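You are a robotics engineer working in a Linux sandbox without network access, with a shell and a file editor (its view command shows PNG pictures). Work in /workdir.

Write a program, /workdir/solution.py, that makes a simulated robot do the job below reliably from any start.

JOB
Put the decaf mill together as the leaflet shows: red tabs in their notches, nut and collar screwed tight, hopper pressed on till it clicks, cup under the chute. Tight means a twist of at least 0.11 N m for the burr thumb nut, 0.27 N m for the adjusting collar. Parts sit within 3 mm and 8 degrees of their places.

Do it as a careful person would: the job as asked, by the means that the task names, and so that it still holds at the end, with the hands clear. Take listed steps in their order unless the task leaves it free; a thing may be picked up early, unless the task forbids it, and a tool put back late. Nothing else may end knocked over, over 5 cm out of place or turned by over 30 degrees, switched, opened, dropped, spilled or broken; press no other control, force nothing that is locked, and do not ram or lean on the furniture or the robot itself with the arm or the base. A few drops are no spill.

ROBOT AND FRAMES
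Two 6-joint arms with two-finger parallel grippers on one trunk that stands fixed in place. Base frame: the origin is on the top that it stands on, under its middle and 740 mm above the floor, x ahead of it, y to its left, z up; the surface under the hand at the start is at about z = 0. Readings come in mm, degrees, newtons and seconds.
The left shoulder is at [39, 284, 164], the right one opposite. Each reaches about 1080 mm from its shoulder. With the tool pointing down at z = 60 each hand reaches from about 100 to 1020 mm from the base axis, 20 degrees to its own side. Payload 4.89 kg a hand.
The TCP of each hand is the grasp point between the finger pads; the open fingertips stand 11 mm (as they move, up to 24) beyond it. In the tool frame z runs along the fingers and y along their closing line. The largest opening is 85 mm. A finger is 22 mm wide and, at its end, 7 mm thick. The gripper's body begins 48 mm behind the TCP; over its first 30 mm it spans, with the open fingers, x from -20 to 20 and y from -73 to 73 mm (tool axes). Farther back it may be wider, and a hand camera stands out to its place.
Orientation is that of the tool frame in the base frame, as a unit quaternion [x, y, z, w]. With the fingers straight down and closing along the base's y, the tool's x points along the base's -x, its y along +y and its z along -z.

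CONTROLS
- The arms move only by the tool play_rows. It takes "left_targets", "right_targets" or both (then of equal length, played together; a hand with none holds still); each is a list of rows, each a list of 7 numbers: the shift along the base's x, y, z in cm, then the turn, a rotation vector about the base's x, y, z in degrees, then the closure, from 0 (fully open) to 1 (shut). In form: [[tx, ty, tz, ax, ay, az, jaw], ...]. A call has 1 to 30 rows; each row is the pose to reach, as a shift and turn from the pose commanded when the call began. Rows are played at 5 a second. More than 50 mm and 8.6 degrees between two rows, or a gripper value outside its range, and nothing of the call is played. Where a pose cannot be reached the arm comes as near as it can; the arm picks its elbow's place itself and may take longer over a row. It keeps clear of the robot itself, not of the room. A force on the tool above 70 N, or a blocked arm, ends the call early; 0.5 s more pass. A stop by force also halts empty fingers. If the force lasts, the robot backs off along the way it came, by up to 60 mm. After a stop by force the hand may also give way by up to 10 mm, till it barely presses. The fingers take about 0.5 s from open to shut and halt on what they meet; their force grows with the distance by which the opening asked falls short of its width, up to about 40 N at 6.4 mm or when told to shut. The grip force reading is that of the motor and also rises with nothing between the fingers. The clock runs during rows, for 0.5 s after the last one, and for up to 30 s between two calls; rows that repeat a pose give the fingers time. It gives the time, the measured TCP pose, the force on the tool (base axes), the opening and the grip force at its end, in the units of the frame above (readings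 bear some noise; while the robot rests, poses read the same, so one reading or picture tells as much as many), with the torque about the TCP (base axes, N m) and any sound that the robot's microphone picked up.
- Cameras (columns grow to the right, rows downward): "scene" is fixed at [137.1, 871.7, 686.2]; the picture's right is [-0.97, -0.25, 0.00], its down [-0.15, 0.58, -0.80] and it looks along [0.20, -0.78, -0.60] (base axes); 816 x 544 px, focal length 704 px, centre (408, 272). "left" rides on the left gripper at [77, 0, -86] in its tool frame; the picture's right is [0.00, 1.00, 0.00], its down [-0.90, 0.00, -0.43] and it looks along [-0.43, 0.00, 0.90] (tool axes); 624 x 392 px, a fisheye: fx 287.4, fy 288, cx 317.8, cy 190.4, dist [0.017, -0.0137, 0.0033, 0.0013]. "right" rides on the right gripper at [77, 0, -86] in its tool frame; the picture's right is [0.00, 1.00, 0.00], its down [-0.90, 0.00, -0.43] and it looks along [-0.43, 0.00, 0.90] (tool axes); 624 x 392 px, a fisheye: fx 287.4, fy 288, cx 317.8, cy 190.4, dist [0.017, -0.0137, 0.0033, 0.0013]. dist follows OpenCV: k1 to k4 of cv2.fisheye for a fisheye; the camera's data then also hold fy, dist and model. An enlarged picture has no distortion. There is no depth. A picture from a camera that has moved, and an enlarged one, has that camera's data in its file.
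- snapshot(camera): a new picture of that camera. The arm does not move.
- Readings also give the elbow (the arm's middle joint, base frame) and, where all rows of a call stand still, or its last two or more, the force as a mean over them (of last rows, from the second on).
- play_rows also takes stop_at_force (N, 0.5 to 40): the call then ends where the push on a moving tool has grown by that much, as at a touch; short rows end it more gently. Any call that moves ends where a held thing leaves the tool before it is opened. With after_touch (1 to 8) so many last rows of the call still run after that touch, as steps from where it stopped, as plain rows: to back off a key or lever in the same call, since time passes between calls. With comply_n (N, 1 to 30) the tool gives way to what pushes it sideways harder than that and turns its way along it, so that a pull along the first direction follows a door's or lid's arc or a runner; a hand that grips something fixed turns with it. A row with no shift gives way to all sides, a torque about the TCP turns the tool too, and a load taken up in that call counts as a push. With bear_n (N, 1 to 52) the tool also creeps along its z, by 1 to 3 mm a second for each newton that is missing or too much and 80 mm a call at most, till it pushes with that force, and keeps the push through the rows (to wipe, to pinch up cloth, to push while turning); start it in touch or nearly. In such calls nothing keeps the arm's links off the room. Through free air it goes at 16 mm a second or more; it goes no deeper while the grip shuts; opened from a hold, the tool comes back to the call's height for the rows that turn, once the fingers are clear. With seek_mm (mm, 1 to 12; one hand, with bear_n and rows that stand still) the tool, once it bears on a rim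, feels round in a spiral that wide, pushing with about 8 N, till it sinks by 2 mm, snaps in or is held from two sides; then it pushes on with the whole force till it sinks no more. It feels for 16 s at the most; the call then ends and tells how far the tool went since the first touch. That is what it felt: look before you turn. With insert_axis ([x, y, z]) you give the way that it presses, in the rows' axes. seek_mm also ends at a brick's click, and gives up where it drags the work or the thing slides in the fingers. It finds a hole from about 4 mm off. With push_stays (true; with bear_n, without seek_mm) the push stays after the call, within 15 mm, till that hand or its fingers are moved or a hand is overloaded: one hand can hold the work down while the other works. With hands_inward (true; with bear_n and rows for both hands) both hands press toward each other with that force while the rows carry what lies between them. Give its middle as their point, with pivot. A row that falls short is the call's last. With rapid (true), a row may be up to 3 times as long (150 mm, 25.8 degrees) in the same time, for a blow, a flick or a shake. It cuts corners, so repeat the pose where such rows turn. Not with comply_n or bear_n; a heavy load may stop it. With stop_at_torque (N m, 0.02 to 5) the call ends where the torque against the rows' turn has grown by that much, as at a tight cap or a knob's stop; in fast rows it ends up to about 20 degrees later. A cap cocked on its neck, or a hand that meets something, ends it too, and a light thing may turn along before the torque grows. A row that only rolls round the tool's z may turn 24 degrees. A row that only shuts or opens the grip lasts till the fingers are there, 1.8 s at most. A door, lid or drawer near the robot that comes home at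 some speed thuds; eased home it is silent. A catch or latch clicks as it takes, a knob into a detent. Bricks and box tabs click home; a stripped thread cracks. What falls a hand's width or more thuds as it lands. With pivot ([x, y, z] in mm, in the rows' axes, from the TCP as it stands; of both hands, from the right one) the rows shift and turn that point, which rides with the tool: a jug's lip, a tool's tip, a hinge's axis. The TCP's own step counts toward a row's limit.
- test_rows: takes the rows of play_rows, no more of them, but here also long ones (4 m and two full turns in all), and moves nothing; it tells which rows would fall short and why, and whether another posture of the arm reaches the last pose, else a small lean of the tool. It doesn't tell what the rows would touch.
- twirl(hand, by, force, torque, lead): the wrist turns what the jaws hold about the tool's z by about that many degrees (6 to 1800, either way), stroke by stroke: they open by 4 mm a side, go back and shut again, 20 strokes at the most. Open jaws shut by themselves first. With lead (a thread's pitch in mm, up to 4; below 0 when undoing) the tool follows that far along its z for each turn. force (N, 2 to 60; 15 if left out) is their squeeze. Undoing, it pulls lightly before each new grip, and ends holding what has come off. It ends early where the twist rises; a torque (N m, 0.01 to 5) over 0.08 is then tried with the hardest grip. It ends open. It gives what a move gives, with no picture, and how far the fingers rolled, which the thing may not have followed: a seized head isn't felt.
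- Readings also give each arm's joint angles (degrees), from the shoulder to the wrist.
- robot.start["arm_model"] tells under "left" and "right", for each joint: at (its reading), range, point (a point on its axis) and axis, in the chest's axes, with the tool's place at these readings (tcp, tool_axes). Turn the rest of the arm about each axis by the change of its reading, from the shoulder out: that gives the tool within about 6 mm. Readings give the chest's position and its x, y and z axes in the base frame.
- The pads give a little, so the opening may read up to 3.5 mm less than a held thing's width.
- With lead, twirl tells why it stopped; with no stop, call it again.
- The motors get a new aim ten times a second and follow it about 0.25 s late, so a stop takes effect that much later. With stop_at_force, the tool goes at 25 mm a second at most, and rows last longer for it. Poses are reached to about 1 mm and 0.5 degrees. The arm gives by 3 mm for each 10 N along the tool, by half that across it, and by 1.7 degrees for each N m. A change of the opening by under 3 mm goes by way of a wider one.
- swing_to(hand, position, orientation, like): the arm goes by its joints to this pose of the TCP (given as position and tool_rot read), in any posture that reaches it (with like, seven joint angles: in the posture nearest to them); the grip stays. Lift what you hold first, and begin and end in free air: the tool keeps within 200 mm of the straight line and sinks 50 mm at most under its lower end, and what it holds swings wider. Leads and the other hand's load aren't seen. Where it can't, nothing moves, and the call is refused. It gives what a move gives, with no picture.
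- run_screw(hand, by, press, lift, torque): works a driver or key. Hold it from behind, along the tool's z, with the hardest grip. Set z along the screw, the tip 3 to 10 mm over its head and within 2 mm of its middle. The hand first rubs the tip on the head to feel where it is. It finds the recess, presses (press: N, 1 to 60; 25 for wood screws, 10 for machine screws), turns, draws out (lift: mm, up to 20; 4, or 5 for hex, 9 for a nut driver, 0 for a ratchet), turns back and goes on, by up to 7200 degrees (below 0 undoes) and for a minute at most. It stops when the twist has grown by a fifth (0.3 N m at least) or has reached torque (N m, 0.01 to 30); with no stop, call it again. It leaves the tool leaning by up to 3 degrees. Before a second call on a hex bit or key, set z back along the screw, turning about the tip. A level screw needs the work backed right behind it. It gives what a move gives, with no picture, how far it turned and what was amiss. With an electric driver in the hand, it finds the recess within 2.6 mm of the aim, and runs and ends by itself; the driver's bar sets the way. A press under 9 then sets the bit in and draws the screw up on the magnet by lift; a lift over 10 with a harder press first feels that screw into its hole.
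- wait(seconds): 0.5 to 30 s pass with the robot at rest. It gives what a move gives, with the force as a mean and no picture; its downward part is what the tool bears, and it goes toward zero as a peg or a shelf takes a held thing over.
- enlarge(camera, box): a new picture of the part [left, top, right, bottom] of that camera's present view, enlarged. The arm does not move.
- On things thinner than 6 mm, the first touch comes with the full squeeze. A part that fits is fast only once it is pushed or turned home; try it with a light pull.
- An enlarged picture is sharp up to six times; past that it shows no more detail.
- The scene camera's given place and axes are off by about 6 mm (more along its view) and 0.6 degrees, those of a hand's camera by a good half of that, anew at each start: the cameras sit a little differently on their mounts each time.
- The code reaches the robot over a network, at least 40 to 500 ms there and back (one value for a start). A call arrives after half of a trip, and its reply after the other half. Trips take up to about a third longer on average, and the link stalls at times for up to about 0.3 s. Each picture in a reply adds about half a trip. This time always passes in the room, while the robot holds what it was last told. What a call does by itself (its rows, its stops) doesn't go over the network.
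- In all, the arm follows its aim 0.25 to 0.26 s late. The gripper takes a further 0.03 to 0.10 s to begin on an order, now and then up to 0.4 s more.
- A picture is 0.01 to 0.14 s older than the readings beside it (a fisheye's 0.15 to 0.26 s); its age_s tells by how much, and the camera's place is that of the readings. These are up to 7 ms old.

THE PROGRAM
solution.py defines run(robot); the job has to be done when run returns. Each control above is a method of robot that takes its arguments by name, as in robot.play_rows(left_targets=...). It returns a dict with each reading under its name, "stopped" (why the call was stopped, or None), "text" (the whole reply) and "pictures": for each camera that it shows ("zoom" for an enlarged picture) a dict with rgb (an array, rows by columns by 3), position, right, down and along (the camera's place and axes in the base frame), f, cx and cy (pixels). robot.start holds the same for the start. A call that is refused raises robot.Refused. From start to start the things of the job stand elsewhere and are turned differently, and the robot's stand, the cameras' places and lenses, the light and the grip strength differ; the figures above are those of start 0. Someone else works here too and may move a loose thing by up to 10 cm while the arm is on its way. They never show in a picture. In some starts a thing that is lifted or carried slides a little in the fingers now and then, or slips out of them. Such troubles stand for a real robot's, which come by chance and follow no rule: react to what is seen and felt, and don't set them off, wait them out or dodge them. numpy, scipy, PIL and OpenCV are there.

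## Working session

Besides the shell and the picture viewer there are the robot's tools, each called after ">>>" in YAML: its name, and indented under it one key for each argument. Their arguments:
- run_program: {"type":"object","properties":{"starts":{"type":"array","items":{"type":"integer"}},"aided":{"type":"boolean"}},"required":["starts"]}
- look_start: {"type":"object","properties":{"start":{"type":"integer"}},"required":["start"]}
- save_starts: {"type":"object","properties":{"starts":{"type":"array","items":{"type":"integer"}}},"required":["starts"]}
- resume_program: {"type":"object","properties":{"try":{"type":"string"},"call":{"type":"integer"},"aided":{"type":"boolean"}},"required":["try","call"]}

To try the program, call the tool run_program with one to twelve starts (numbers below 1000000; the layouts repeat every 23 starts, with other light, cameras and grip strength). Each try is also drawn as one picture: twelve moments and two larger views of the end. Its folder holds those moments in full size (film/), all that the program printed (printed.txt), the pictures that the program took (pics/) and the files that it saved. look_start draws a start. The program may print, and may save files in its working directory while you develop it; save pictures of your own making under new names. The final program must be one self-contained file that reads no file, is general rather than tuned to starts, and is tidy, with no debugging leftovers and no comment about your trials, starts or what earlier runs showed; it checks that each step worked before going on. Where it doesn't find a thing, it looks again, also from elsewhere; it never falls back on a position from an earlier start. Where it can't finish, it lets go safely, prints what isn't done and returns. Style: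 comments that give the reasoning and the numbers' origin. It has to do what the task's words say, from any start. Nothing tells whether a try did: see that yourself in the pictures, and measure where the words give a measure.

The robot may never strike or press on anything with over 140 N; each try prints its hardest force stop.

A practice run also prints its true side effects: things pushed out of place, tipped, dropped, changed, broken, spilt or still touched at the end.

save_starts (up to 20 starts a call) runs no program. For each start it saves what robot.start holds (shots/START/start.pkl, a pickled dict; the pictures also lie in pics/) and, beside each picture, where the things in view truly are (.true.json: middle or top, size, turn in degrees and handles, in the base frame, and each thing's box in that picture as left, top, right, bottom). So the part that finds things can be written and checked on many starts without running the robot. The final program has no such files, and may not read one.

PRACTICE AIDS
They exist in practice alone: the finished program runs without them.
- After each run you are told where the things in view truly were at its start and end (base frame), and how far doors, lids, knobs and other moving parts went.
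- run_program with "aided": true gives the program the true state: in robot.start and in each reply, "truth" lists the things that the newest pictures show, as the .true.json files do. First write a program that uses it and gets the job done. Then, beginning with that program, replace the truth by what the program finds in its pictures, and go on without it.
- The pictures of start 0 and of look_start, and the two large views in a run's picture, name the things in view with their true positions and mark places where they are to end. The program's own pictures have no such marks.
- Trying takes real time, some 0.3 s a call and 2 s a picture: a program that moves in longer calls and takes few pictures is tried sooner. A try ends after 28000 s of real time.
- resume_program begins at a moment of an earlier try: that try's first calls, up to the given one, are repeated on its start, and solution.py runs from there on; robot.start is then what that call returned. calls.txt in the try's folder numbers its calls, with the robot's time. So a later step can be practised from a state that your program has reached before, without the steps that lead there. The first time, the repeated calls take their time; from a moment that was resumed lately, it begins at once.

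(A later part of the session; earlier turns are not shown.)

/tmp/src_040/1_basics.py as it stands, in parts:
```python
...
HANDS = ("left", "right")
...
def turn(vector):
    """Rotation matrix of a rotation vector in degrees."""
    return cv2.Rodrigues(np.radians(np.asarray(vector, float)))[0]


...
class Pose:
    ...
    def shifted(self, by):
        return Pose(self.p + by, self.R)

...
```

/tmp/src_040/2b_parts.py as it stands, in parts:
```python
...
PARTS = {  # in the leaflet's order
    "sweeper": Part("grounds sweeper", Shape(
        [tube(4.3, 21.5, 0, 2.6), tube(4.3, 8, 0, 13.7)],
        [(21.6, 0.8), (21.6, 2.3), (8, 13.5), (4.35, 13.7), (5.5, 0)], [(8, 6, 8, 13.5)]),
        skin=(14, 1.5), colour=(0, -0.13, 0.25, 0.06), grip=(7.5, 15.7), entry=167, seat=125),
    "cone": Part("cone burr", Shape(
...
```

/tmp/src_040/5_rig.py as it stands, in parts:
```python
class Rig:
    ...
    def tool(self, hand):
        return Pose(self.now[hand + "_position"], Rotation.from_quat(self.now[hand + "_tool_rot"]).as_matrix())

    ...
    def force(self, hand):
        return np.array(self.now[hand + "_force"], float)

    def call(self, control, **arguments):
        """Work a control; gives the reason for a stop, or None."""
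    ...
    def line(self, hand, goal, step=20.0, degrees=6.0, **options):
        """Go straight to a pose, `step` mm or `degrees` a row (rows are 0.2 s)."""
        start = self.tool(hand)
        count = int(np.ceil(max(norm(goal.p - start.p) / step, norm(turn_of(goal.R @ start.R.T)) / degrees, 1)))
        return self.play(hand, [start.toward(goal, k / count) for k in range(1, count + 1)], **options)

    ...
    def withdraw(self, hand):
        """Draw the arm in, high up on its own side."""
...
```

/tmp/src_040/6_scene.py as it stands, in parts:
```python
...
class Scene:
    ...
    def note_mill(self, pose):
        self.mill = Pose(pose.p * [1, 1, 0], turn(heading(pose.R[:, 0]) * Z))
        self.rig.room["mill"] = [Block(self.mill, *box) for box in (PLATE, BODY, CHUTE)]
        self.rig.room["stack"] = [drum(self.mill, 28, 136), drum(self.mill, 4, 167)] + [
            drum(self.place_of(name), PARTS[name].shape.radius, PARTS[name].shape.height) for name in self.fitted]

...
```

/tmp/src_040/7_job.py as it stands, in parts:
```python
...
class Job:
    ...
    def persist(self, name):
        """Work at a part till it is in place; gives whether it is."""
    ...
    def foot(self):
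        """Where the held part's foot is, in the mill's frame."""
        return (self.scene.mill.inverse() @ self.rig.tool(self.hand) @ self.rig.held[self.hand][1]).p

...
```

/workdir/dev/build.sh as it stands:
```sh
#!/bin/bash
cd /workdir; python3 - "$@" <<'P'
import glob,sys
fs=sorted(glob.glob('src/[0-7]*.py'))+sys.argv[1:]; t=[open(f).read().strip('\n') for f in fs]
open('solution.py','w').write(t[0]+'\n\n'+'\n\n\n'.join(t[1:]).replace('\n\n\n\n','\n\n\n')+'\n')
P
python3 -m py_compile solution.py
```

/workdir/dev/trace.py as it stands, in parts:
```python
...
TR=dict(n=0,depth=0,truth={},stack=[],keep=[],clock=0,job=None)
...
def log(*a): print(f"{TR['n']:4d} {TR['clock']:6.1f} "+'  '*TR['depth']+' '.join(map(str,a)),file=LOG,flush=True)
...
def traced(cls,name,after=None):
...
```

View /workdir/view/a.jpg

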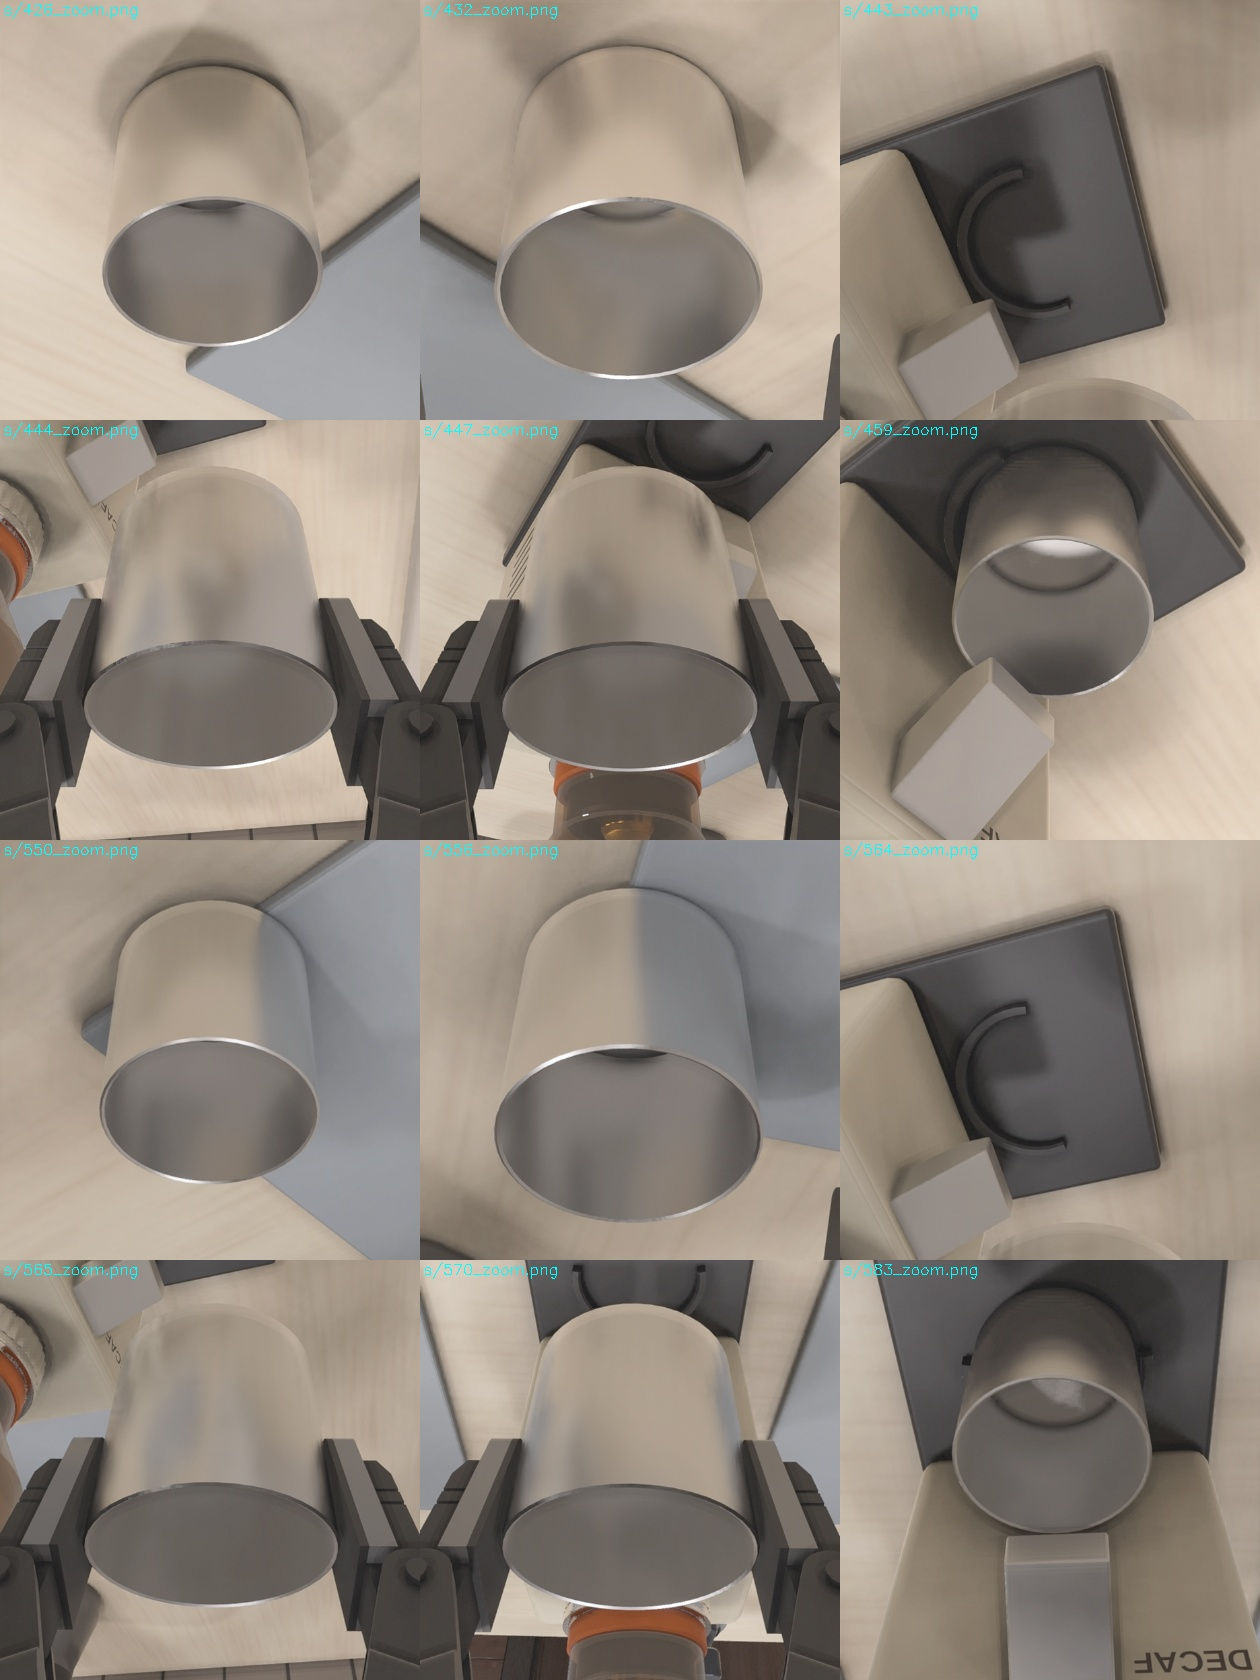

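```bash
cd /workdir; cat runs/040_start2350/pics/443_zoom.json; echo; sed -n '/^def draw/,/^def solve_dims/p' dev/lib.py; cat src/3b_search.py; cat src/5_rig.py
```

```text
{"position": [618.4, 102.6, 295.8], "right": [0.9851, -0.1721, 0.0061], "down": [-0.1342, -0.7449, 0.6535], "along": [-0.108, -0.6445, -0.7569], "f": 989.2, "cx": 366.2, "cy": 711.3, "age_s": 0.178}
def draw(pic,items,gamma=.7,size=None):
    im=(255*(pic.rgb[:,:,::-1]/255.)**gamma).astype(np.uint8).copy()
    for it in items:
        shape,pose=it[:2]; m=Match(pic,shape,pose,.6,it[2] if len(it)>2 else ()); g,w,pts,_=m.misfit(pose,.25)
        for u,k in zip(pic.project(pts)[0],w): cv2.circle(im,(int(u[0]*8),int(u[1]*8)),12,(0,255,0) if k>.4 else (0,0,255),-1,cv2.LINE_AA,3)
    return im if size is None else cv2.resize(im,(size,size),interpolation=cv2.INTER_AREA)
def sheet(path,ims,cols):
    ims=list(ims); ims+=[ims[0]*0]*(-len(ims)%cols)
    cv2.imwrite(path,np.vstack([np.hstack(ims[i:i+cols]) for i in range(0,len(ims),cols)]),[1,92])
def refine_dims(groups,shape,reach=.8):
    """groups: list of (pictures,pose,covers). prints suggested dr,dz per rim / dy,dz per line, with support"""
    data={}
    for pics,pose,cov in groups:
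        for p in pics:
            m=Match(p,shape,pose,reach,cov); g,w,pts,sl=m.misfit(pose,reach*.5); sl=sl@pose.R; w2=m.misfit(pose,.25)[1]
            rad=unit(m.local*[1,1,0])
            for n in np.unique(m.numbers):
                k=m.numbers==n
                if len(shape.rims)<=n<len(shape.rims)+len(shape.lines): J=sl[k]
                else: J=np.column_stack([np.sum(sl[k]*rad[k],1),sl[k,2]])
                data.setdefault(n,[]).append((J,g[k],w[k],w2[k]))
    al=shape.rims+shape.lines+shape.walls
    for n in sorted(data):
        J,g,w,w2=(np.concatenate(x) for x in zip(*data[n]))
        d=np.linalg.solve(J.T@(J*w[:,None])+np.eye(J.shape[1])*.5,J.T@(g*w)); print(n,al[n],'n',len(g),'sup %.2f'%w2.mean(),'d',d)
def solve_dims(make,d,groups,reaches,calibrate=True,spread=[10,10,.01,.01,.01,.01],free=None):
NO_EDGE = np.array([128, 128, 0], np.float32)  # fields are kept as bytes: 127 times the value, plus this


def edge_field(picture, blur):
    """Edge directions as doubled-angle vectors of length 0 to 1, spread over `blur` pixels, and
    a third layer that is 0 where the view is blocked. Clutter cancels out in such a field."""
    level = int(round(2 * np.log2(max(blur, 1.5))))
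    if 0 not in picture.fields:
        gx, gy = picture.slopes(1.4)
        strength = np.mean(gx * gx + gy * gy, axis=-1, keepdims=True) + FAINT ** 2
        sharp = np.dstack([np.mean(gx * gx - gy * gy, axis=-1), np.mean(2 * gx * gy, axis=-1)]) / strength
        picture.fields[0] = sharp.astype(np.float16)
    if level not in picture.fields:
        sigma, open_ = 2 ** (level / 2), picture.open[..., None].astype(np.float32)
        field = cv2.GaussianBlur(picture.fields[0] * open_, (0, 0), sigma) * np.float32(np.hypot(1, sigma / 1.5))
        field /= np.sqrt(0.5 + np.sum(field ** 2, axis=-1, keepdims=True))
        picture.fields[level] = np.round(127 * np.dstack([field * open_, open_]) + NO_EDGE).astype(np.uint8)
    return picture.fields[level]


def scan(pictures, shape, R, places, slack):
    """How well (-1 to 1) the pictures bear out the shape, turned by R, at each of many places."""
    total, seen = np.zeros((2, len(places)))
    tiles = (places[:, :2] - places[:, :2].min(axis=0)) // 170 @ [1, 100]
    for picture in pictures:
        eye = picture.eye
        pixels, depths = picture.project(places + R[:, 2] * shape.height / 2)
        spare = 0.7 * shape.span * picture.f / depths[:, None]
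        in_view = np.all((pixels > -spare) & (pixels < picture.size + spare), axis=1) & (depths > 60)
        for tile in np.unique(tiles[in_view]):  # within a tile the shape looks much the same
            here = np.flatnonzero(in_view & (tiles == tile))
            pose = eye.inverse() @ Pose(places[here].mean(axis=0), R)  # in the camera's frame
            points, tangents = shape.edges(pose.inverse().p, 72)
            if len(points) < 8:
                continue
            points, tangents = pose(points), tangents @ pose.R.T
            tx, ty = unit(tangents[:, :2] * points[:, 2:] - points[:, :2] * tangents[:, 2:]).T
            shifts = (eye.inverse()(places[here]) - pose.p).astype(np.float32)
            x, y, z = (shifts[:, k, None] + points[:, k].astype(np.float32) for k in range(3))
            scale, centre = np.float32(picture.f) / np.maximum(z, 30), picture.centre.astype(np.float32)
            field = edge_field(picture, slack * picture.f / np.median(depths[in_view]))
            read = cv2.remap(field, x * scale + centre[0], y * scale + centre[1], cv2.INTER_LINEAR,
                             borderValue=NO_EDGE.tolist())
            weights = np.zeros((len(points), 3, 2), np.float32)
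            weights[:, 0, 0], weights[:, 1, 0], weights[:, 2, 1] = ty * ty - tx * tx, -2 * tx * ty, 1
            sums = (read.reshape(len(here), -1).astype(np.float32) @ weights.reshape(-1, 2)
                    - NO_EDGE @ weights.sum(axis=0))
            sums /= 127 * len(points)
            total[here] += sums[:, 0]
            seen[here] += sums[:, 1]
    return total / (seen + 0.4)  # what is hardly in view cannot score high


def grid(middle, reach, step):
    """Places on a level grid, up to `reach` (one number, or one for x and one for y) from the middle."""
    xs, ys = (step * np.arange(-(r // step), r // step + 1) for r in np.broadcast_to(reach, 2))
    return np.array([(x, y, 0) for x in xs for y in ys], float) + middle


def directions(tilts, apart):
    """Unit vectors at these angles from the vertical, some `apart` degrees from each other."""
    return [axis for tilt in np.radians(tilts)
            for axis in circle(np.sin(tilt), np.cos(tilt), max(round(360 * np.sin(tilt) / apart), 1))]


def spun(yaws):
    return [Pose(R=turn(yaw * Z)) for yaw in yaws]


def best_places(pictures, shape, stances, places, slack, count=1, apart=20, bonus=None):
    """Scores and poses of the best matches of a shape, put in each stance (a pose) at each place.

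    They are `apart` in mm, a right angle between the axes counting as 40 mm; `bonus` adds to a score."""
    stances, scores, spots, found = list(stances), [], [], []
    for stance in stances:
        edges = scan(pictures, shape, stance.R, places + stance.p, slack)
        top = np.argsort(-edges)[:len(places) // 30 + 5]
        scores.append(edges[top] + (bonus(stance.R, places[top] + stance.p) if bonus else 0))
        spots.append(places[top])
    scores, spots, axes = np.array(scores), np.array(spots), np.array([[28 * stance.axis] for stance in stances])
    while len(found) < count and scores.max() > -9:
        row, k = np.unravel_index(scores.argmax(), scores.shape)
        found.append((float(scores[row, k]), stances[row].shifted(spots[row, k])))
        scores[np.hypot(np.linalg.norm((spots - spots[row, k])[..., :2], axis=-1),
                        np.linalg.norm(axes - axes[row], axis=-1)) < apart] = -9
    return found


def pin_down(pictures, shape, pose, covers):
    """From a match that is some 2 mm and 7 degrees off to a close fit."""
    middle = pose(Z * shape.height / 2)
    stances = [pose.turned(pose.R @ swing(Z, axis) @ pose.R.T, middle) for axis in directions((0, 3.5, 7), 3.6)]
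    cube = np.vstack([grid(z * Z, 2.1, 1) for z in (-1.5, 0, 1.5)])
    return fit(pictures, shape, best_places(pictures, shape, stances, cube, 0.65)[0][1], [2, 2, 2, 5, 5, 0.01],
               covers=covers)


def tone(rgb):
    """Lightness and warmth (red against blue), as logarithms: a camera's cast only shifts them."""
    logs = np.log(np.asarray(rgb, np.float32) + 25)
    return np.stack([logs.mean(axis=-1), logs[..., 0] - logs[..., 2]], axis=-1)

class Rig:
    """The robot's controls, in poses of the base frame, with paths kept clear of the room."""

    ROOMY = 14  # mm kept from everything on the way; long moves end up to 3 mm off
    SHY = 18  # and so much more from the big links, or the robot's own guard stops the arm short
    DRAWN_IN = np.array([0.0, -25, 100, 75, 90, 0])  # joint angles of an arm at rest

    def __init__(self, robot):
        self.robot, self.now = robot, robot.start
        self.jaw = {hand: float(np.clip(1 - self.gap(hand) / 85, 0, 1)) for hand in HANDS}
        self.held = dict.fromkeys(HANDS)  # a part's name and its pose in the tool frame
        self.room = {}  # name: list of Blocks
        self.floor, self.wall = 0.0, np.inf  # the wrist and hand stay above this height, and short of this x
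        self.mounts = {hand: Pose() for hand in HANDS}  # true camera, seen from the stated one
        self.lens = {hand: robot.start["pictures"][hand] for hand in HANDS}
        self.camera = {hand: self.tool(hand).inverse() @ camera_pose(self.lens[hand]) for hand in HANDS}
        self.random = np.random.default_rng(0)
        self.at_rest = True
        self.latched = False  # by ear: the hopper snaps as its catch takes, and pops as it lets go

    # --- readings

    def tool(self, hand):
        return Pose(self.now[hand + "_position"], Rotation.from_quat(self.now[hand + "_tool_rot"]).as_matrix())

    def joints(self, hand):
        return np.delete(np.array(self.now[hand + "_joint angles"], float), 2)  # the third is a dummy

    def gap(self, hand):
        return float(self.now[hand + "_finger_gap"])

    def force(self, hand):
        return np.array(self.now[hand + "_force"], float)

    def call(self, control, **arguments):
        """Work a control; gives the reason for a stop, or None."""
        try:
            self.now = getattr(self.robot, control)(**arguments)
        except self.robot.Refused as refusal:
            raise Trouble(f"{control} was refused: {refusal}") from refusal
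        self.at_rest = control == "wait"
        for sound in re.findall("snap|pop", str(self.now.get("heard"))):
            self.latched = sound == "snap"
        if "left the tool" in (self.now["stopped"] or ""):
            raise Trouble("it slipped out of the fingers")
        return self.now["stopped"]

    # --- pictures

    def aiming(self, hand, point, R, distance, up=0.0, right=0.0):
        """The tool pose that has `point` on the camera's axis, or so many degrees off it."""
        return Pose(point - R @ self.camera[hand](distance * (turn(up * X + right * Y) @ Z)), R)

    def rest(self):
        """A picture is 0.2 s older than its readings, and after a move the arm still settles."""
        if not self.at_rest:
            self.call("wait", seconds=0.5)

    def enlarge(self, hand, box):
        self.rest()
        box = np.clip(np.round(box), 0, [624, 392, 624, 392]).astype(int).tolist()
        data = self.robot.enlarge(camera=hand, box=box)["pictures"]["zoom"]
        # The camera's place and the TCP's are read with biases of their own, up to a millimetre
        # apart, so all goes by the TCP's. The camera's axes, though, come with more digits.
        tool = Pose(self.tool(hand).p, camera_pose(data).R @ self.camera[hand].R.T)
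        return Picture({**data, "position": tool(self.camera[hand].p)}, hand, self.mounts, tool, self.gap(hand))

    def photo(self, hand, point, radius):
        """An enlarged picture of the ball of this radius round a point."""
        q = (self.tool(hand) @ self.camera[hand] @ self.mounts[hand]).inverse()(point)
        lens = self.lens[hand]
        off_axis = np.arctan2(np.hypot(q[0], q[1]), q[2])  # the fisheye is equidistant to 1 %
        middle = np.array([lens["cx"], lens["cy"]]) + lens["f"] * off_axis * unit(q[:2])
        half = np.clip(lens["f"] * np.arctan(radius / norm(q)), 48, 150)  # 48: no more detail below
        middle = np.clip(middle, half, np.array([624, 392]) - half)
        return self.enlarge(hand, np.concatenate([middle - half, middle + half]))

    # --- moves

    def rows(self, hand, start, poses):
        return {hand + "_targets": [[*((pose.p - start.p) / 10).tolist(), *turn_of(pose.R @ start.R.T).tolist(),
                                     self.jaw[hand]] for pose in poses]}

    def allows(self, hand, poses):
        """Whether the robot's own guard would let the tool through these poses."""
        return "every row is in reach" in self.robot.test_rows(**self.rows(hand, self.tool(hand), poses))["text"]

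    def play(self, hand, poses, **options):
        """Run through tool poses; gives the reason for a stop, or None."""
        poses = [self.tool(hand), *poses]
        for first in range(1, len(poses), 30):
            if self.call("play_rows", **self.rows(hand, poses[first - 1], poses[first:first + 30]), **options):
                break
        return self.now["stopped"]

    def line(self, hand, goal, step=20.0, degrees=6.0, **options):
        """Go straight to a pose, `step` mm or `degrees` a row (rows are 0.2 s)."""
        start = self.tool(hand)
        count = int(np.ceil(max(norm(goal.p - start.p) / step, norm(turn_of(goal.R @ start.R.T)) / degrees, 1)))
        return self.play(hand, [start.toward(goal, k / count) for k in range(1, count + 1)], **options)

    def glide(self, hand, goal, step=20.0, **options):
        """A line through what should be free air."""
        stopped = self.line(hand, goal, step, **options)
        if stopped or norm(self.tool(hand).p - goal.p) > 6:
            raise Trouble(f"the {hand} hand was held up on its way ({stopped or 'out of reach'})")

    def settle(self, hand, goal):
        """Each move ends up to a millimetre off, so correct by the readings, ever more gently."""
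        for attempt in range(5):
            tool = self.tool(hand)
            off = (goal.p - tool.p) @ goal.R
            if norm(off * [1, 1, 0.5]) < 0.55 + 0.15 * attempt and norm(turn_of(goal.R @ tool.R.T)) < 0.6:
                return
            self.glide(hand, tool.toward(goal, 0.5 if attempt else 0.9), step=4)

    def grip(self, hand, opening):
        self.jaw[hand] = float(np.clip(1 - opening / 85, 0, 1))
        self.play(hand, [self.tool(hand)])

    def bear(self, hand, force, poses, **options):
        """Bear straight down through these poses, and then take the load off again."""
        self.play(hand, poses, bear_n=force, insert_axis=[0, 0, -1], **options)
        # The arm has given way: by 3 mm for 10 N along the tool, and by half that across it.
        tool = self.tool(hand)
        self.play(hand, [tool.shifted(tool.R @ (self.force(hand) @ tool.R * [0.15, 0.15, 0.3]))])

    def open_wide(self, hand):
        if self.gap(hand) < 80 and not self.held[hand]:
            self.rise(hand)
            self.grip(hand, 85)

    # --- paths

    def fence(self, ahead):
        """Keep the arms short of a wall ahead, and on the right within 250 mm of the arm's base."""
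        self.wall = ahead
        self.room["walls"] = [Block(Pose(), (ahead, -3000, -100), (3000, 3000, 3000)),
                              Block(Pose(), (-3000, -3000, -100), (3000, -670, 3000))]

    def carried(self, hand):
        """Balls, in the tool frame, that fill the hand and what it holds."""
        balls = hand_balls(self.gap(hand))
        return np.vstack([balls, part_balls(*self.held[hand])]) if self.held[hand] else balls

    def clearance(self, hand, joints, carried=None, ignore=(), partner=True, floor=None):
        """For rows of joint angles, the least distance (mm) to the room, the robot and itself."""
        carried = self.carried(hand) if carried is None else carried
        centres, radii, link = arm_balls(hand, joints, carried)
        least = self._apart(centres, radii, link >= 3, centres, radii + self.SHY, link <= 1)
        least = np.minimum(least, self._apart(centres, radii, link == 4, centres, radii, link == 2))
        balls, size, of = arm_balls(other(hand), self.joints(other(hand)), self.carried(other(hand)))
        counted = (of >= 0) if partner else np.arange(len(of)) < 4  # its first four cannot make way
        least = np.minimum(least, self._apart(centres, radii + self.SHY / 2 * (link <= 2), link >= 0,
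                                              balls, size + self.SHY * (of <= 2), counted))
        floor = self.floor if floor is None else floor
        floors = np.where(radii > 8, max(floor, BOARD_BOX[1][2]), floor)  # only the fingertips go lower than a board
        least = np.minimum(least, (centres[:, :, 2] - radii - floors)[:, link > 1].min(axis=1))
        moving, size = centres[:, link > 0], radii[link > 0]
        for block in MAST + FEET + [b for name, blocks in self.room.items() if name not in ignore for b in blocks]:
            least = np.minimum(least, (block.distance(moving) - size).min(axis=1))
        # Rows can only steer the arm while its wrist is well ahead of the base's axis.
        side, _, _, palm = links(joints)[:4]
        return np.minimum(least, np.sum((palm - BASE) * np.cross(side, Z), axis=1) - 70)

    @staticmethod
    def _apart(a, size_a, of_a, b, size_b, of_b):
        a, b = a[:, of_a], b[:, of_b]
        squares = (a * a).sum(-1)[:, :, None] + (b * b).sum(-1)[:, None] - 2 * a @ b.transpose(0, 2, 1)
        return (np.sqrt(np.maximum(squares, 0)) - size_a[of_a][:, None] - size_b[of_b]).min(axis=(1, 2))

    def rate(self, hand, tools, **conditions):
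        """The clearance of each tool pose; far below zero for those out of reach."""
        found = [joints_for(hand, tool) for tool in tools]
        reached = [k for k, q in enumerate(found) if q is not None]
        least = np.full(len(tools), -999.0)
        for first in range(0, len(reached), 200):
            batch = reached[first:first + 200]
            least[batch] = self.clearance(hand, np.array([found[k] for k in batch]), **conditions)
        return least

    def effort(self, hand, tools):
        """How far the joints have to turn, in all, to each of these reachable poses."""
        return np.abs([joints_for(hand, tool) for tool in tools] - self.joints(hand)) @ [1, 1, 1, 0.5, 0.5, 0.4]

    def find_path(self, hand, goal, partner=True):
        """Joint waypoints to `goal`: direct, else over the top, else by two growing trees."""
        start = self.joints(hand)
        near_ends = np.minimum(self.clearance(hand, np.array([start, goal]), partner=partner), self.ROOMY) - 1

        def free(a, b):
            way = np.linspace(a, b, int(np.abs(b - a) @ [1, 1, 0.8, 0.4, 0.4, 0.15] / 1.2) + 2)
            # Near an end that is itself tight, ask for no more room than that end has.
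            needed = [room + 0.7 * np.abs(way - end)[:, :5].max(axis=1) for room, end in zip(near_ends, (start, goal))]
            return np.all(self.clearance(hand, way, partner=partner) >= np.minimum(np.minimum(*needed), self.ROOMY - 1))

        def raised(joints, height):
            tool = tool_at(hand, joints)
            high = joints_for(hand, tool.shifted(Z * max(height - tool.p[2], 0)))
            return joints if high is None else high

        def shortened(path):
            short = [path[0]]
            while len(path) > 1:
                path = path[next(k for k in range(len(path) - 1, 0, -1) if k == 1 or free(path[0], path[k])):]
                short.append(path[0])
            return short

        for height in (0, 150, 240, 330, 420):
            path = [start, raised(start, height), raised(goal, height), goal]
            if all(free(a, b) for a, b in zip(path, path[1:])):
                return shortened(path)
        trees = [[[start]], [[goal]]]  # each entry is a whole path from its root
        low = np.maximum(np.minimum(start, goal) - [50, 50, 50, 70, 25, 40], LOWEST)
        high = np.minimum(np.maximum(start, goal) + [50, 30, 30, 50, 25, 40], HIGHEST)
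        for k in range(700):
            target = self.random.uniform(low, high)
            branch = min(trees[k % 2], key=lambda path: norm(path[-1] - target))
            reach = target - branch[-1]
            target = branch[-1] + reach * min(1, self.random.uniform(10, 60) / norm(reach))
            if free(branch[-1], target):
                trees[k % 2].append(branch + [target])
                facing = min(trees[1 - k % 2], key=lambda path: norm(path[-1] - target))
                if free(facing[-1], target):
                    path = branch + [target] + facing[::-1]
                    return shortened(path[::-1] if k % 2 else path)
        raise NoWay(f"no clear path for the {hand} arm")

    def follow(self, hand, path, speed):
        """Play joint waypoints as rows of at most `speed` mm, easing in and out of each leg."""
        poses, true_start = [], self.tool(hand)
        for a, b in zip(path, path[1:]):
            fine = [tool_at(hand, q) for q in np.linspace(a, b, 25)]
            effort = np.cumsum([0] + [max(norm(v.p - u.p) / speed, norm(turn_of(v.R @ u.R.T)) / 7.5,
                                          np.abs(b - a)[:4].max() / 24 / 7.0, 1e-6) for u, v in zip(fine, fine[1:])])
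            count = int(np.ceil(effort[-1])) + 1
            strides = np.array([0.5] + [1] * (count - 2) + [0.5])
            shares = np.interp(np.cumsum(strides) / strides.sum() * effort[-1], effort, np.linspace(0, 1, 25))
            poses += [tool_at(hand, a + share * (b - a)) for share in shares]
        slip = true_start.p - tool_at(hand, path[0]).p  # the joints read to 0.1 degree only
        stopped = self.play(hand, [pose.shifted(slip) for pose in poses])
        if stopped or norm(self.tool(hand).p - poses[-1].p) > 12:
            raise Trouble(f"the {hand} arm did not get where it was sent ({stopped})")

    def make_way(self, hand, tools):
        """Park the other arm, by the smallest move, where it leaves these tool poses free."""
        idle = other(hand)
        wanted = [q for q in (joints_for(hand, tool) for tool in tools) if q is not None]
        centres, radii, _ = arm_balls(hand, np.array(wanted), self.carried(hand))
        centres, radii = centres.reshape(1, -1, 3), np.tile(radii, len(wanted))

        def room_left(joints):
            balls, size, link = arm_balls(idle, joints, self.carried(idle))
            return self._apart(balls, size, link >= 0, centres, radii, radii > 0)

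        present = self.joints(idle)
        enough = min(65, 0.9 * min(np.hypot(*(centres[0] - BASE * MIRROR[idle])[:, :2].T) - radii - 64))
        if room_left(present)[0] >= enough:
            return
        # Postures with the tool pointing down: an easy one, a drawn-in one and two upright ones.
        parks = np.array([(pan, lean, bend, lean + bend, 90, np.clip(present[5], -90, 90))
                          for pan in range(-150, 151, 15)
                          for lean, bend in ((-15, 95), (-35, 105), (-25, 60), (-5, 25))], float)
        parks = parks[self.clearance(idle, parks) > 30]
        left = np.array([room_left(park)[0] for park in parks])
        cost = np.abs(parks - present) @ [1, 0.5, 0.5, 0, 0, 0] + 20 * np.maximum(enough - left, 0)
        cost += 300 * (parks[:, 0] < -80)  # there the shoulder swings out beyond what has been looked at
        for park in parks[np.argsort(cost)[:3]]:
            try:
                return self.follow(idle, self.find_path(idle, park), 42)
            except NoWay:
                continue
        raise NoWay(f"the {idle} arm cannot get out of the way")

    def lifted(self, hand, tool):
        """The pose straight above, at which all that the hand carries is at travelling height."""
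        balls = self.carried(hand)
        return tool.shifted(Z * max(self.floor + self.ROOMY + 1 - np.min(tool(balls[:, :3])[:, 2] - balls[:, 3]), 0))

    def way_up(self, hand, tool, enough=1, **conditions):
        """The room on the way up from a pose, and the shift that this way starts with: none if there
        is `enough` room straight up, else one that slants away from what is there."""
        out = 45 * unit(np.cross(tool.R[:, 1], Z))  # this way, open fingers slide off a part
        slants = [35 * Z, 35 * Z + out, 35 * Z - out]
        tools = [tool.shifted(shift) for slant in slants
                 for shift in (slant / 2, slant, slant + 30 * Z, slant + 60 * Z)]
        room = self.rate(hand, tools, partner=False, floor=-15, **conditions).reshape(3, -1).min(axis=1)
        return (room.max(), slants[room.argmax()]) if room[0] <= enough and room.max() > 1 else (room[0], 0 * Z)

    def rise(self, hand):
        """Go up to travelling height, or as far as the robot's guard allows."""
        # Next to the robot's body the guard may balk; short rows that lead away from it then pass.
        for step, enough in ((20, 1), (5, 40)):
            tool = self.tool(hand)
            if self.lifted(hand, tool).p[2] < tool.p[2] + 4:
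                return
            slant = self.way_up(hand, tool, enough)[1]
            stopped = slant.any() and self.line(hand, tool.shifted(slant), 6)
            if stopped or self.line(hand, self.lifted(hand, self.tool(hand)), step):
                raise Trouble(f"the {hand} hand was held up on its way up")

    def withdraw(self, hand):
        """Draw the arm in, high up on its own side."""
        self.rise(hand)
        try:
            path = self.find_path(hand, self.DRAWN_IN)
        except NoWay:  # the other arm bars the way: have it clear the one that would else be open
            path = self.find_path(hand, self.DRAWN_IN, partner=False)
            self.make_way(hand, [tool_at(hand, q) for a, b in zip(path, path[1:]) for q in np.linspace(a, b, 12)])
            path = self.find_path(hand, self.DRAWN_IN)
        self.follow(hand, path, 30)

    def travel(self, hand, goal, then=()):
        """Go to a tool pose by a clear path; `then` are poses that are to be free afterwards.

        Below travelling height the hand goes only straight up, or feels its way straight down."""
        above = self.lifted(hand, goal)
        joints = joints_for(hand, above)
        if joints is None:
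            raise Trouble(f"a pose is out of the {hand} arm's reach")
        self.rise(hand)
        for crowded in (False, True):
            try:
                self.make_way(hand, [above, goal, *then])
                path = self.find_path(hand, joints)
                break
            except NoWay:
                if crowded:
                    raise
                self.withdraw(hand)  # with the arms close together, each may block the other
        self.follow(hand, path, 30 if self.held[hand] else 42)
        if above.p[2] > goal.p[2] + 1:
            self.glide(hand, goal, stop_at_force=6)
```

```bash
cd /workdir; cat > dev/cup.py <<'P'
# practice: only the cup is served, with the stack imagined
def run_cup(self):
    rig,sc=self.rig,self.scene
    _seek=sc.seek
    def seek(*a):
        sc.fitted=[]; _seek(*a); sc.fitted=list(PARTS)[:-1]; sc.note_mill(sc.mill)
    sc.seek=seek
    ok=self.persist('cup')
    for h in HANDS: rig.withdraw(h)
    rig.robot.snapshot(camera='scene')
    print(ok,cup_off(self))
def cup_off(j):
    m,c=TR['truth']['mill'],TR['truth']['cup']; R=turn((m['yaw']-90)*Z)
    if R[:,0]@j.scene.mill.R[:,0]<0: R=turn(180*Z)@R
    return f"cup off {(np.subtract(c['centre'],m['centre'])@R)[:2]-(48,0)} z {c['centre'][2]} tilt {c['tilt']} age {TR['n']-c['n']}"
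Job.run=run_cup
traced(Job,'serve',lambda j,r:cup_off(j))
P
cat > dev/probe.py <<'P'
_serve3=Job.serve
def serve3(self):
    _serve3(self); rig,hand=self.rig,self.hand; home=rig.tool(hand); out=self.scene.mill.R[:,0]
    rig.line(hand,home.shifted(2.5*Z),1.5); rig.call('wait',seconds=.6); log('probe from',self.foot(),cup_off(self))
    rig.line(hand,rig.tool(hand).shifted(-9*out),0.5,stop_at_force=1.5); rig.call('wait',seconds=.6); log('probe to',self.foot(),'F',rig.force(hand)@self.scene.mill.R,cup_off(self))
    rig.line(hand,home,1)
Job.serve=serve3
P
dev/build.sh dev/trace.py dev/cup.py dev/probe.py
```

```text
(no output)
```

>>> run_program:
  starts: [2350,2365,2319,2325,2335,13]
  aided: true

```text
start 2350: the program crashed; ended at 188 s after 112 calls; force stops 0; side effects: none; picture: runs/041_start2350/film.png
truly, at the start (base frame, mm): decaf mill middle [531.0, -10.0, 84.0], turned 97.0 degrees; grounds sweeper middle [289.0, 61.0, 7.0], turned -2.0 degrees; cone burr middle [389.0, 290.0, 17.0], turned -31.0 degrees; ring burr middle [406.0, 143.0, 26.0], turned 94.0 degrees; hopper seal middle [477.0, -138.0, 10.0], turned -66.0 degrees; small hopper lid middle [293.0, -356.0, 14.0], turned -34.0 degrees; grounds cup middle [299.0, -41.0, 28.0], turned 15.0 degrees; burr thumb nut middle [227.0, -83.0, 7.0], turned 14.0 degrees; adjusting collar middle [265.0, 158.0, 17.0], turned -133.0 degrees; small hopper middle [427.0, -287.0, 44.0], turned -53.0 degrees; mill leaflet middle [594.0, 360.0, 133.0], turned -90.0 degrees; mill parts board middle [345.0, 226.0, 4.0], turned -91.0 degrees; mill fittings board middle [340.0, -204.0, 4.0], turned -89.0 degrees
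truly, at the end (base frame, mm): decaf mill middle [531.0, -10.0, 84.0], turned 97.0 degrees; grounds sweeper middle [289.0, 61.0, 7.0], turned -2.0 degrees; cone burr middle [389.0, 290.0, 17.0], turned -31.0 degrees; ring burr middle [406.0, 143.0, 26.0], turned 94.0 degrees; hopper seal middle [477.0, -138.0, 10.0], turned -66.0 degrees; small hopper lid middle [293.0, -356.0, 14.0], turned -34.0 degrees; grounds cup middle [582.0, -4.0, 42.0], turned -83.0 degrees; burr thumb nut middle [227.0, -83.0, 7.0], turned 14.0 degrees; adjusting collar middle [265.0, 158.0, 17.0], turned -133.0 degrees; small hopper middle [427.0, -287.0, 44.0], turned -53.0 degrees; mill leaflet middle [597.0, 358.0, 133.0], turned -90.0 degrees; mill parts board middle [345.0, 226.0, 4.0], turned -91.0 degrees; mill fittings board middle [340.0, -204.0, 4.0], turned -89.0 degrees
Traceback (most recent call last):
  File "solution.py", line 2264, in run
    try: job.run()
         ~~~~~~~^^
  File "solution.py", line 2278, in run_cup
    rig.robot.snapshot(camera='scene')
    ~~~~~~~~~~~~~~~~~~^^^^^^^^^^^^^^^^
  File "solution.py", line 2188, in g
    log('.',k[:5],h[0],len(rows),opt or '','p',np.array(r[h+'_position']),'F',np.array(r[h+'_force']),'gap',r[h+'_finger_gap'],'STOP '+r['stopped'] if r['stopped'] else '',' | '.join(ex)[:260])
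                                                        ~^^^^^^^^^^^^^^^
KeyError: 'right_position'

start 2365: the program crashed; ended at 212 s after 115 calls; force stops 0; side effects: none; picture: runs/041_start2365/film.png
truly, at the start (base frame, mm): decaf mill middle [300.0, 48.0, 84.0], turned 93.0 degrees; grounds sweeper middle [197.0, 306.0, 15.0], turned 92.0 degrees; cone burr middle [136.0, 288.0, 17.0], turned 162.0 degrees; ring burr middle [342.0, 283.0, 26.0], turned 51.0 degrees; hopper seal middle [263.0, -167.0, 13.0], turned 86.0 degrees; small hopper lid middle [125.0, -22.0, 18.0], turned 104.0 degrees; grounds cup middle [122.0, -206.0, 36.0], turned 118.0 degrees; adjusting collar middle [84.0, 104.0, 9.0], turned -54.0 degrees; small hopper middle [338.0, -329.0, 36.0], turned -172.0 degrees; green t-shirt middle [153.0, 683.0, 44.0]; mill leaflet middle [507.0, 375.0, 133.0], turned -93.0 degrees; mill fittings board middle [240.0, -150.0, 4.0], turned -90.0 degrees
truly, at the end (base frame, mm): decaf mill middle [300.0, 48.0, 84.0], turned 93.0 degrees; grounds sweeper middle [197.0, 306.0, 15.0], turned 92.0 degrees; cone burr middle [136.0, 288.0, 17.0], turned 162.0 degrees; ring burr middle [342.0, 283.0, 26.0], turned 51.0 degrees; hopper seal middle [263.0, -167.0, 13.0], turned 86.0 degrees; small hopper lid middle [125.0, -22.0, 18.0], turned 104.0 degrees; grounds cup middle [350.0, 52.0, 42.0], turned 17.0 degrees; burr thumb nut middle [23.0, 288.0, 7.0], turned 130.0 degrees; adjusting collar middle [84.0, 104.0, 9.0], turned -54.0 degrees; small hopper middle [338.0, -329.0, 36.0], turned -172.0 degrees; mill leaflet middle [507.0, 375.0, 133.0], turned -93.0 degrees; mill parts board middle [240.0, 270.0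, 4.0], turned -90.0 degrees; mill fittings board middle [240.0, -150.0, 4.0], turned -90.0 degrees
Traceback (most recent call last):
  File "solution.py", line 2264, in run
    try: job.run()
         ~~~~~~~^^
  File "solution.py", line 2278, in run_cup
    rig.robot.snapshot(camera='scene')
    ~~~~~~~~~~~~~~~~~~^^^^^^^^^^^^^^^^
  File "solution.py", line 2188, in g
    log('.',k[:5],h[0],len(rows),opt or '','p',np.array(r[h+'_position']),'F',np.array(r[h+'_force']),'gap',r[h+'_finger_gap'],'STOP '+r['stopped'] if r['stopped'] else '',' | '.join(ex)[:260])
                                                        ~^^^^^^^^^^^^^^^
KeyError: 'right_position'

start 2319: the program crashed; ended at 200 s after 115 calls; force stops 0; side effects: none; picture: runs/041_start2319/film.png
truly, at the start (base frame, mm): decaf mill middle [300.0, 48.0, 84.0], turned 93.0 degrees; grounds sweeper middle [197.0, 306.0, 15.0], turned 92.0 degrees; cone burr middle [136.0, 288.0, 17.0], turned 162.0 degrees; ring burr middle [342.0, 283.0, 26.0], turned 51.0 degrees; hopper seal middle [263.0, -167.0, 13.0], turned 86.0 degrees; small hopper lid middle [125.0, -22.0, 18.0], turned 104.0 degrees; grounds cup middle [122.0, -206.0, 36.0], turned 118.0 degrees; burr thumb nut middle [23.0, 288.0, 7.0], turned 130.0 degrees; adjusting collar middle [84.0, 104.0, 9.0], turned -54.0 degrees; small hopper middle [338.0, -329.0, 36.0], turned -172.0 degrees; mill leaflet middle [507.0, 375.0, 133.0], turned -93.0 degrees
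truly, at the end (base frame, mm): decaf mill middle [300.0, 48.0, 84.0], turned 93.0 degrees; grounds sweeper middle [197.0, 306.0, 15.0], turned 92.0 degrees; cone burr middle [136.0, 288.0, 17.0], turned 162.0 degrees; ring burr middle [342.0, 283.0, 26.0], turned 51.0 degrees; hopper seal middle [263.0, -167.0, 13.0], turned 86.0 degrees; small hopper lid middle [125.0, -22.0, 18.0], turned 104.0 degrees; grounds cup middle [349.0, 52.0, 42.0], turned 17.0 degrees; burr thumb nut middle [23.0, 288.0, 7.0], turned 130.0 degrees; adjusting collar middle [84.0, 104.0, 9.0], turned -54.0 degrees; small hopper middle [338.0, -329.0, 36.0], turned -172.0 degrees; mill leaflet middle [507.0, 375.0, 133.0], turned -93.0 degrees; mill parts board middle [240.0, 270.0, 4.0], turned -90.0 degrees; mill fittings board middle [240.0, -150.0, 4.0], turned -90.0 degrees
Traceback (most recent call last):
  File "solution.py", line 2264, in run
    try: job.run()
         ~~~~~~~^^
  File "solution.py", line 2278, in run_cup
    rig.robot.snapshot(camera='scene')
    ~~~~~~~~~~~~~~~~~~^^^^^^^^^^^^^^^^
  File "solution.py", line 2188, in g
    log('.',k[:5],h[0],len(rows),opt or '','p',np.array(r[h+'_position']),'F',np.array(r[h+'_force']),'gap',r[h+'_finger_gap'],'STOP '+r['stopped'] if r['stopped'] else '',' | '.join(ex)[:260])
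                                                        ~^^^^^^^^^^^^^^^
KeyError: 'right_position'

start 2325: the program crashed; ended at 200 s after 116 calls; force stops 0; side effects: none; picture: runs/041_start2325/film.png
truly, at the start (base frame, mm): decaf mill middle [345.0, -38.0, 84.0], turned -92.0 degrees; grounds sweeper middle [398.0, 263.0, 15.0], turned -126.0 degrees; cone burr middle [146.0, 75.0, 9.0], turned -5.0 degrees; ring burr middle [173.0, 2.0, 18.0], turned 61.0 degrees; hopper seal middle [267.0, -376.0, 9.0], turned -5.0 degrees; small hopper lid middle [224.0, -160.0, 22.0], turned -1.0 degrees; grounds cup middle [322.0, -170.0, 36.0], turned 112.0 degrees; burr thumb nut middle [368.0, 184.0, 15.0], turned 164.0 degrees; adjusting collar middle [288.0, 216.0, 17.0], turned 63.0 degrees; small hopper middle [441.0, -160.0, 44.0], turned -83.0 degrees; mill leaflet middle [598.0, 256.0, 133.0], turned -94.0 degrees; mill parts board middle [340.0, 170.0, 4.0], turned -90.0 degrees
truly, at the end (base frame, mm): decaf mill middle [345.0, -38.0, 84.0], turned -92.0 degrees; grounds sweeper middle [398.0, 263.0, 15.0], turned -126.0 degrees; cone burr middle [146.0, 75.0, 9.0], turned -5.0 degrees; ring burr middle [173.0, 2.0, 18.0], turned 61.0 degrees; hopper seal middle [267.0, -376.0, 9.0], turned -5.0 degrees; small hopper lid middle [224.0, -160.0, 22.0], turned -1.0 degrees; grounds cup middle [296.0, -36.0, 42.0], turned 96.0 degrees; burr thumb nut middle [368.0, 184.0, 15.0], turned 164.0 degrees; adjusting collar middle [288.0, 216.0, 17.0], turned 63.0 degrees; small hopper middle [441.0, -160.0, 44.0], turned -83.0 degrees; mill leaflet middle [598.0, 256.0, 133.0], turned -94.0 degrees; mill fittings board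 middle [340.0, -250.0, 4.0], turned -90.0 degrees; mill parts board middle [340.0, 170.0, 4.0], turned -90.0 degrees
Traceback (most recent call last):
  File "solution.py", line 2264, in run
    try: job.run()
         ~~~~~~~^^
  File "solution.py", line 2278, in run_cup
    rig.robot.snapshot(camera='scene')
    ~~~~~~~~~~~~~~~~~~^^^^^^^^^^^^^^^^
  File "solution.py", line 2188, in g
    log('.',k[:5],h[0],len(rows),opt or '','p',np.array(r[h+'_position']),'F',np.array(r[h+'_force']),'gap',r[h+'_finger_gap'],'STOP '+r['stopped'] if r['stopped'] else '',' | '.join(ex)[:260])
                                                        ~^^^^^^^^^^^^^^^
KeyError: 'right_position'

start 2335: the program crashed; ended at 174 s after 113 calls; force stops 0; side effects: none; picture: runs/041_start2335/film.png
truly, at the start (base frame, mm): decaf mill middle [274.0, -3.0, 84.0], turned 97.0 degrees; grounds sweeper middle [149.0, 299.0, 15.0], turned 141.0 degrees; cone burr middle [252.0, 199.0, 17.0], turned -77.0 degrees; ring burr middle [12.0, 208.0, 18.0], turned 78.0 degrees; hopper seal middle [138.0, -125.0, 13.0], turned -87.0 degrees; small hopper lid middle [121.0, -255.0, 20.0], turned 42.0 degrees; grounds cup middle [292.0, -171.0, 36.0], turned -109.0 degrees; burr thumb nut middle [102.0, 53.0, 7.0], turned 66.0 degrees; adjusting collar middle [247.0, 315.0, 17.0], turned -75.0 degrees; small hopper middle [328.0, -314.0, 41.0], turned 155.0 degrees; mill leaflet middle [518.0, 268.0, 133.0], turned -90.0 degrees; mill parts board middle [240.0, 220.0, 4.0], turned -90.0 degrees; mill fittings board middle [250.0, -197.0, 4.0], turned -87.0 degrees
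truly, at the end (base frame, mm): decaf mill middle [274.0, -3.0, 84.0], turned 97.0 degrees; grounds sweeper middle [149.0, 299.0, 15.0], turned 141.0 degrees; cone burr middle [252.0, 199.0, 17.0], turned -77.0 degrees; ring burr middle [12.0, 208.0, 18.0], turned 78.0 degrees; hopper seal middle [138.0, -125.0, 13.0], turned -87.0 degrees; small hopper lid middle [121.0, -255.0, 20.0], turned 42.0 degrees; grounds cup middle [325.0, 4.0, 42.0], turned 50.0 degrees; burr thumb nut middle [102.0, 53.0, 7.0], turned 66.0 degrees; adjusting collar middle [247.0, 315.0, 17.0], turned -75.0 degrees; small hopper middle [328.0, -314.0, 41.0], turned 155.0 degrees; mill leaflet middle [518.0, 268.0, 133.0], turned -90.0 degrees; mill parts board middle [240.0, 220.0, 4.0], turned -90.0 degrees; mill fittings board middle [250.0, -197.0, 4.0], turned -87.0 degrees
Traceback (most recent call last):
  File "solution.py", line 2264, in run
    try: job.run()
         ~~~~~~~^^
  File "solution.py", line 2278, in run_cup
    rig.robot.snapshot(camera='scene')
    ~~~~~~~~~~~~~~~~~~^^^^^^^^^^^^^^^^
  File "solution.py", line 2188, in g
    log('.',k[:5],h[0],len(rows),opt or '','p',np.array(r[h+'_position']),'F',np.array(r[h+'_force']),'gap',r[h+'_finger_gap'],'STOP '+r['stopped'] if r['stopped'] else '',' | '.join(ex)[:260])
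                                                        ~^^^^^^^^^^^^^^^
KeyError: 'right_position'

start 13: the program crashed; ended at 195 s after 113 calls; force stops 0; side effects: none; picture: runs/041_start13/film.png
truly, at the start (base frame, mm): decaf mill middle [460.0, -66.0, 84.0], turned 88.0 degrees; grounds sweeper middle [138.0, -189.0, 7.0], turned 80.0 degrees; cone burr middle [424.0, 251.0, 17.0], turned -40.0 degrees; ring burr middle [333.0, 323.0, 18.0], turned -97.0 degrees; hopper seal middle [166.0, 0.0, 5.0], turned 55.0 degrees; small hopper lid middle [356.0, -255.0, 22.0], turned -101.0 degrees; grounds cup middle [177.0, -98.0, 28.0], turned 175.0 degrees; burr thumb nut middle [383.0, 32.0, 7.0], turned -2.0 degrees; adjusting collar middle [291.0, 114.0, 17.0], turned -28.0 degrees; small hopper middle [551.0, -316.0, 36.0], turned 144.0 degrees; mill leaflet middle [614.0, 218.0, 133.0], turned -91.0 degrees; mill parts board middle [331.0, 172.0, 4.0], turned -88.0 degrees; mill fittings board middle [333.0, -259.0, 4.0], turned -92.0 degrees
truly, at the end (base frame, mm): decaf mill middle [460.0, -66.0, 84.0], turned 88.0 degrees; grounds sweeper middle [138.0, -189.0, 7.0], turned 80.0 degrees; cone burr middle [424.0, 251.0, 17.0], turned -40.0 degrees; ring burr middle [333.0, 323.0, 18.0], turned -97.0 degrees; hopper seal middle [166.0, 0.0, 5.0], turned 55.0 degrees; small hopper lid middle [356.0, -255.0, 22.0], turned -101.0 degrees; grounds cup middle [508.0, -67.0, 42.0], turned -52.0 degrees; burr thumb nut middle [383.0, 32.0, 7.0], turned -2.0 degrees; adjusting collar middle [291.0, 114.0, 17.0], turned -28.0 degrees; small hopper middle [551.0, -316.0, 36.0], turned 144.0 degrees; mill fittings board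 middle [333.0, -259.0, 4.0], turned -92.0 degrees; mill leaflet middle [614.0, 218.0, 133.0], turned -91.0 degrees; mill parts board middle [331.0, 172.0, 4.0], turned -88.0 degrees
Traceback (most recent call last):
  File "solution.py", line 2264, in run
    try: job.run()
         ~~~~~~~^^
  File "solution.py", line 2278, in run_cup
    rig.robot.snapshot(camera='scene')
    ~~~~~~~~~~~~~~~~~~^^^^^^^^^^^^^^^^
  File "solution.py", line 2188, in g
    log('.',k[:5],h[0],len(rows),opt or '','p',np.array(r[h+'_position']),'F',np.array(r[h+'_force']),'gap',r[h+'_finger_gap'],'STOP '+r['stopped'] if r['stopped'] else '',' | '.join(ex)[:260])
                                                        ~^^^^^^^^^^^^^^^
KeyError: 'right_position'
```

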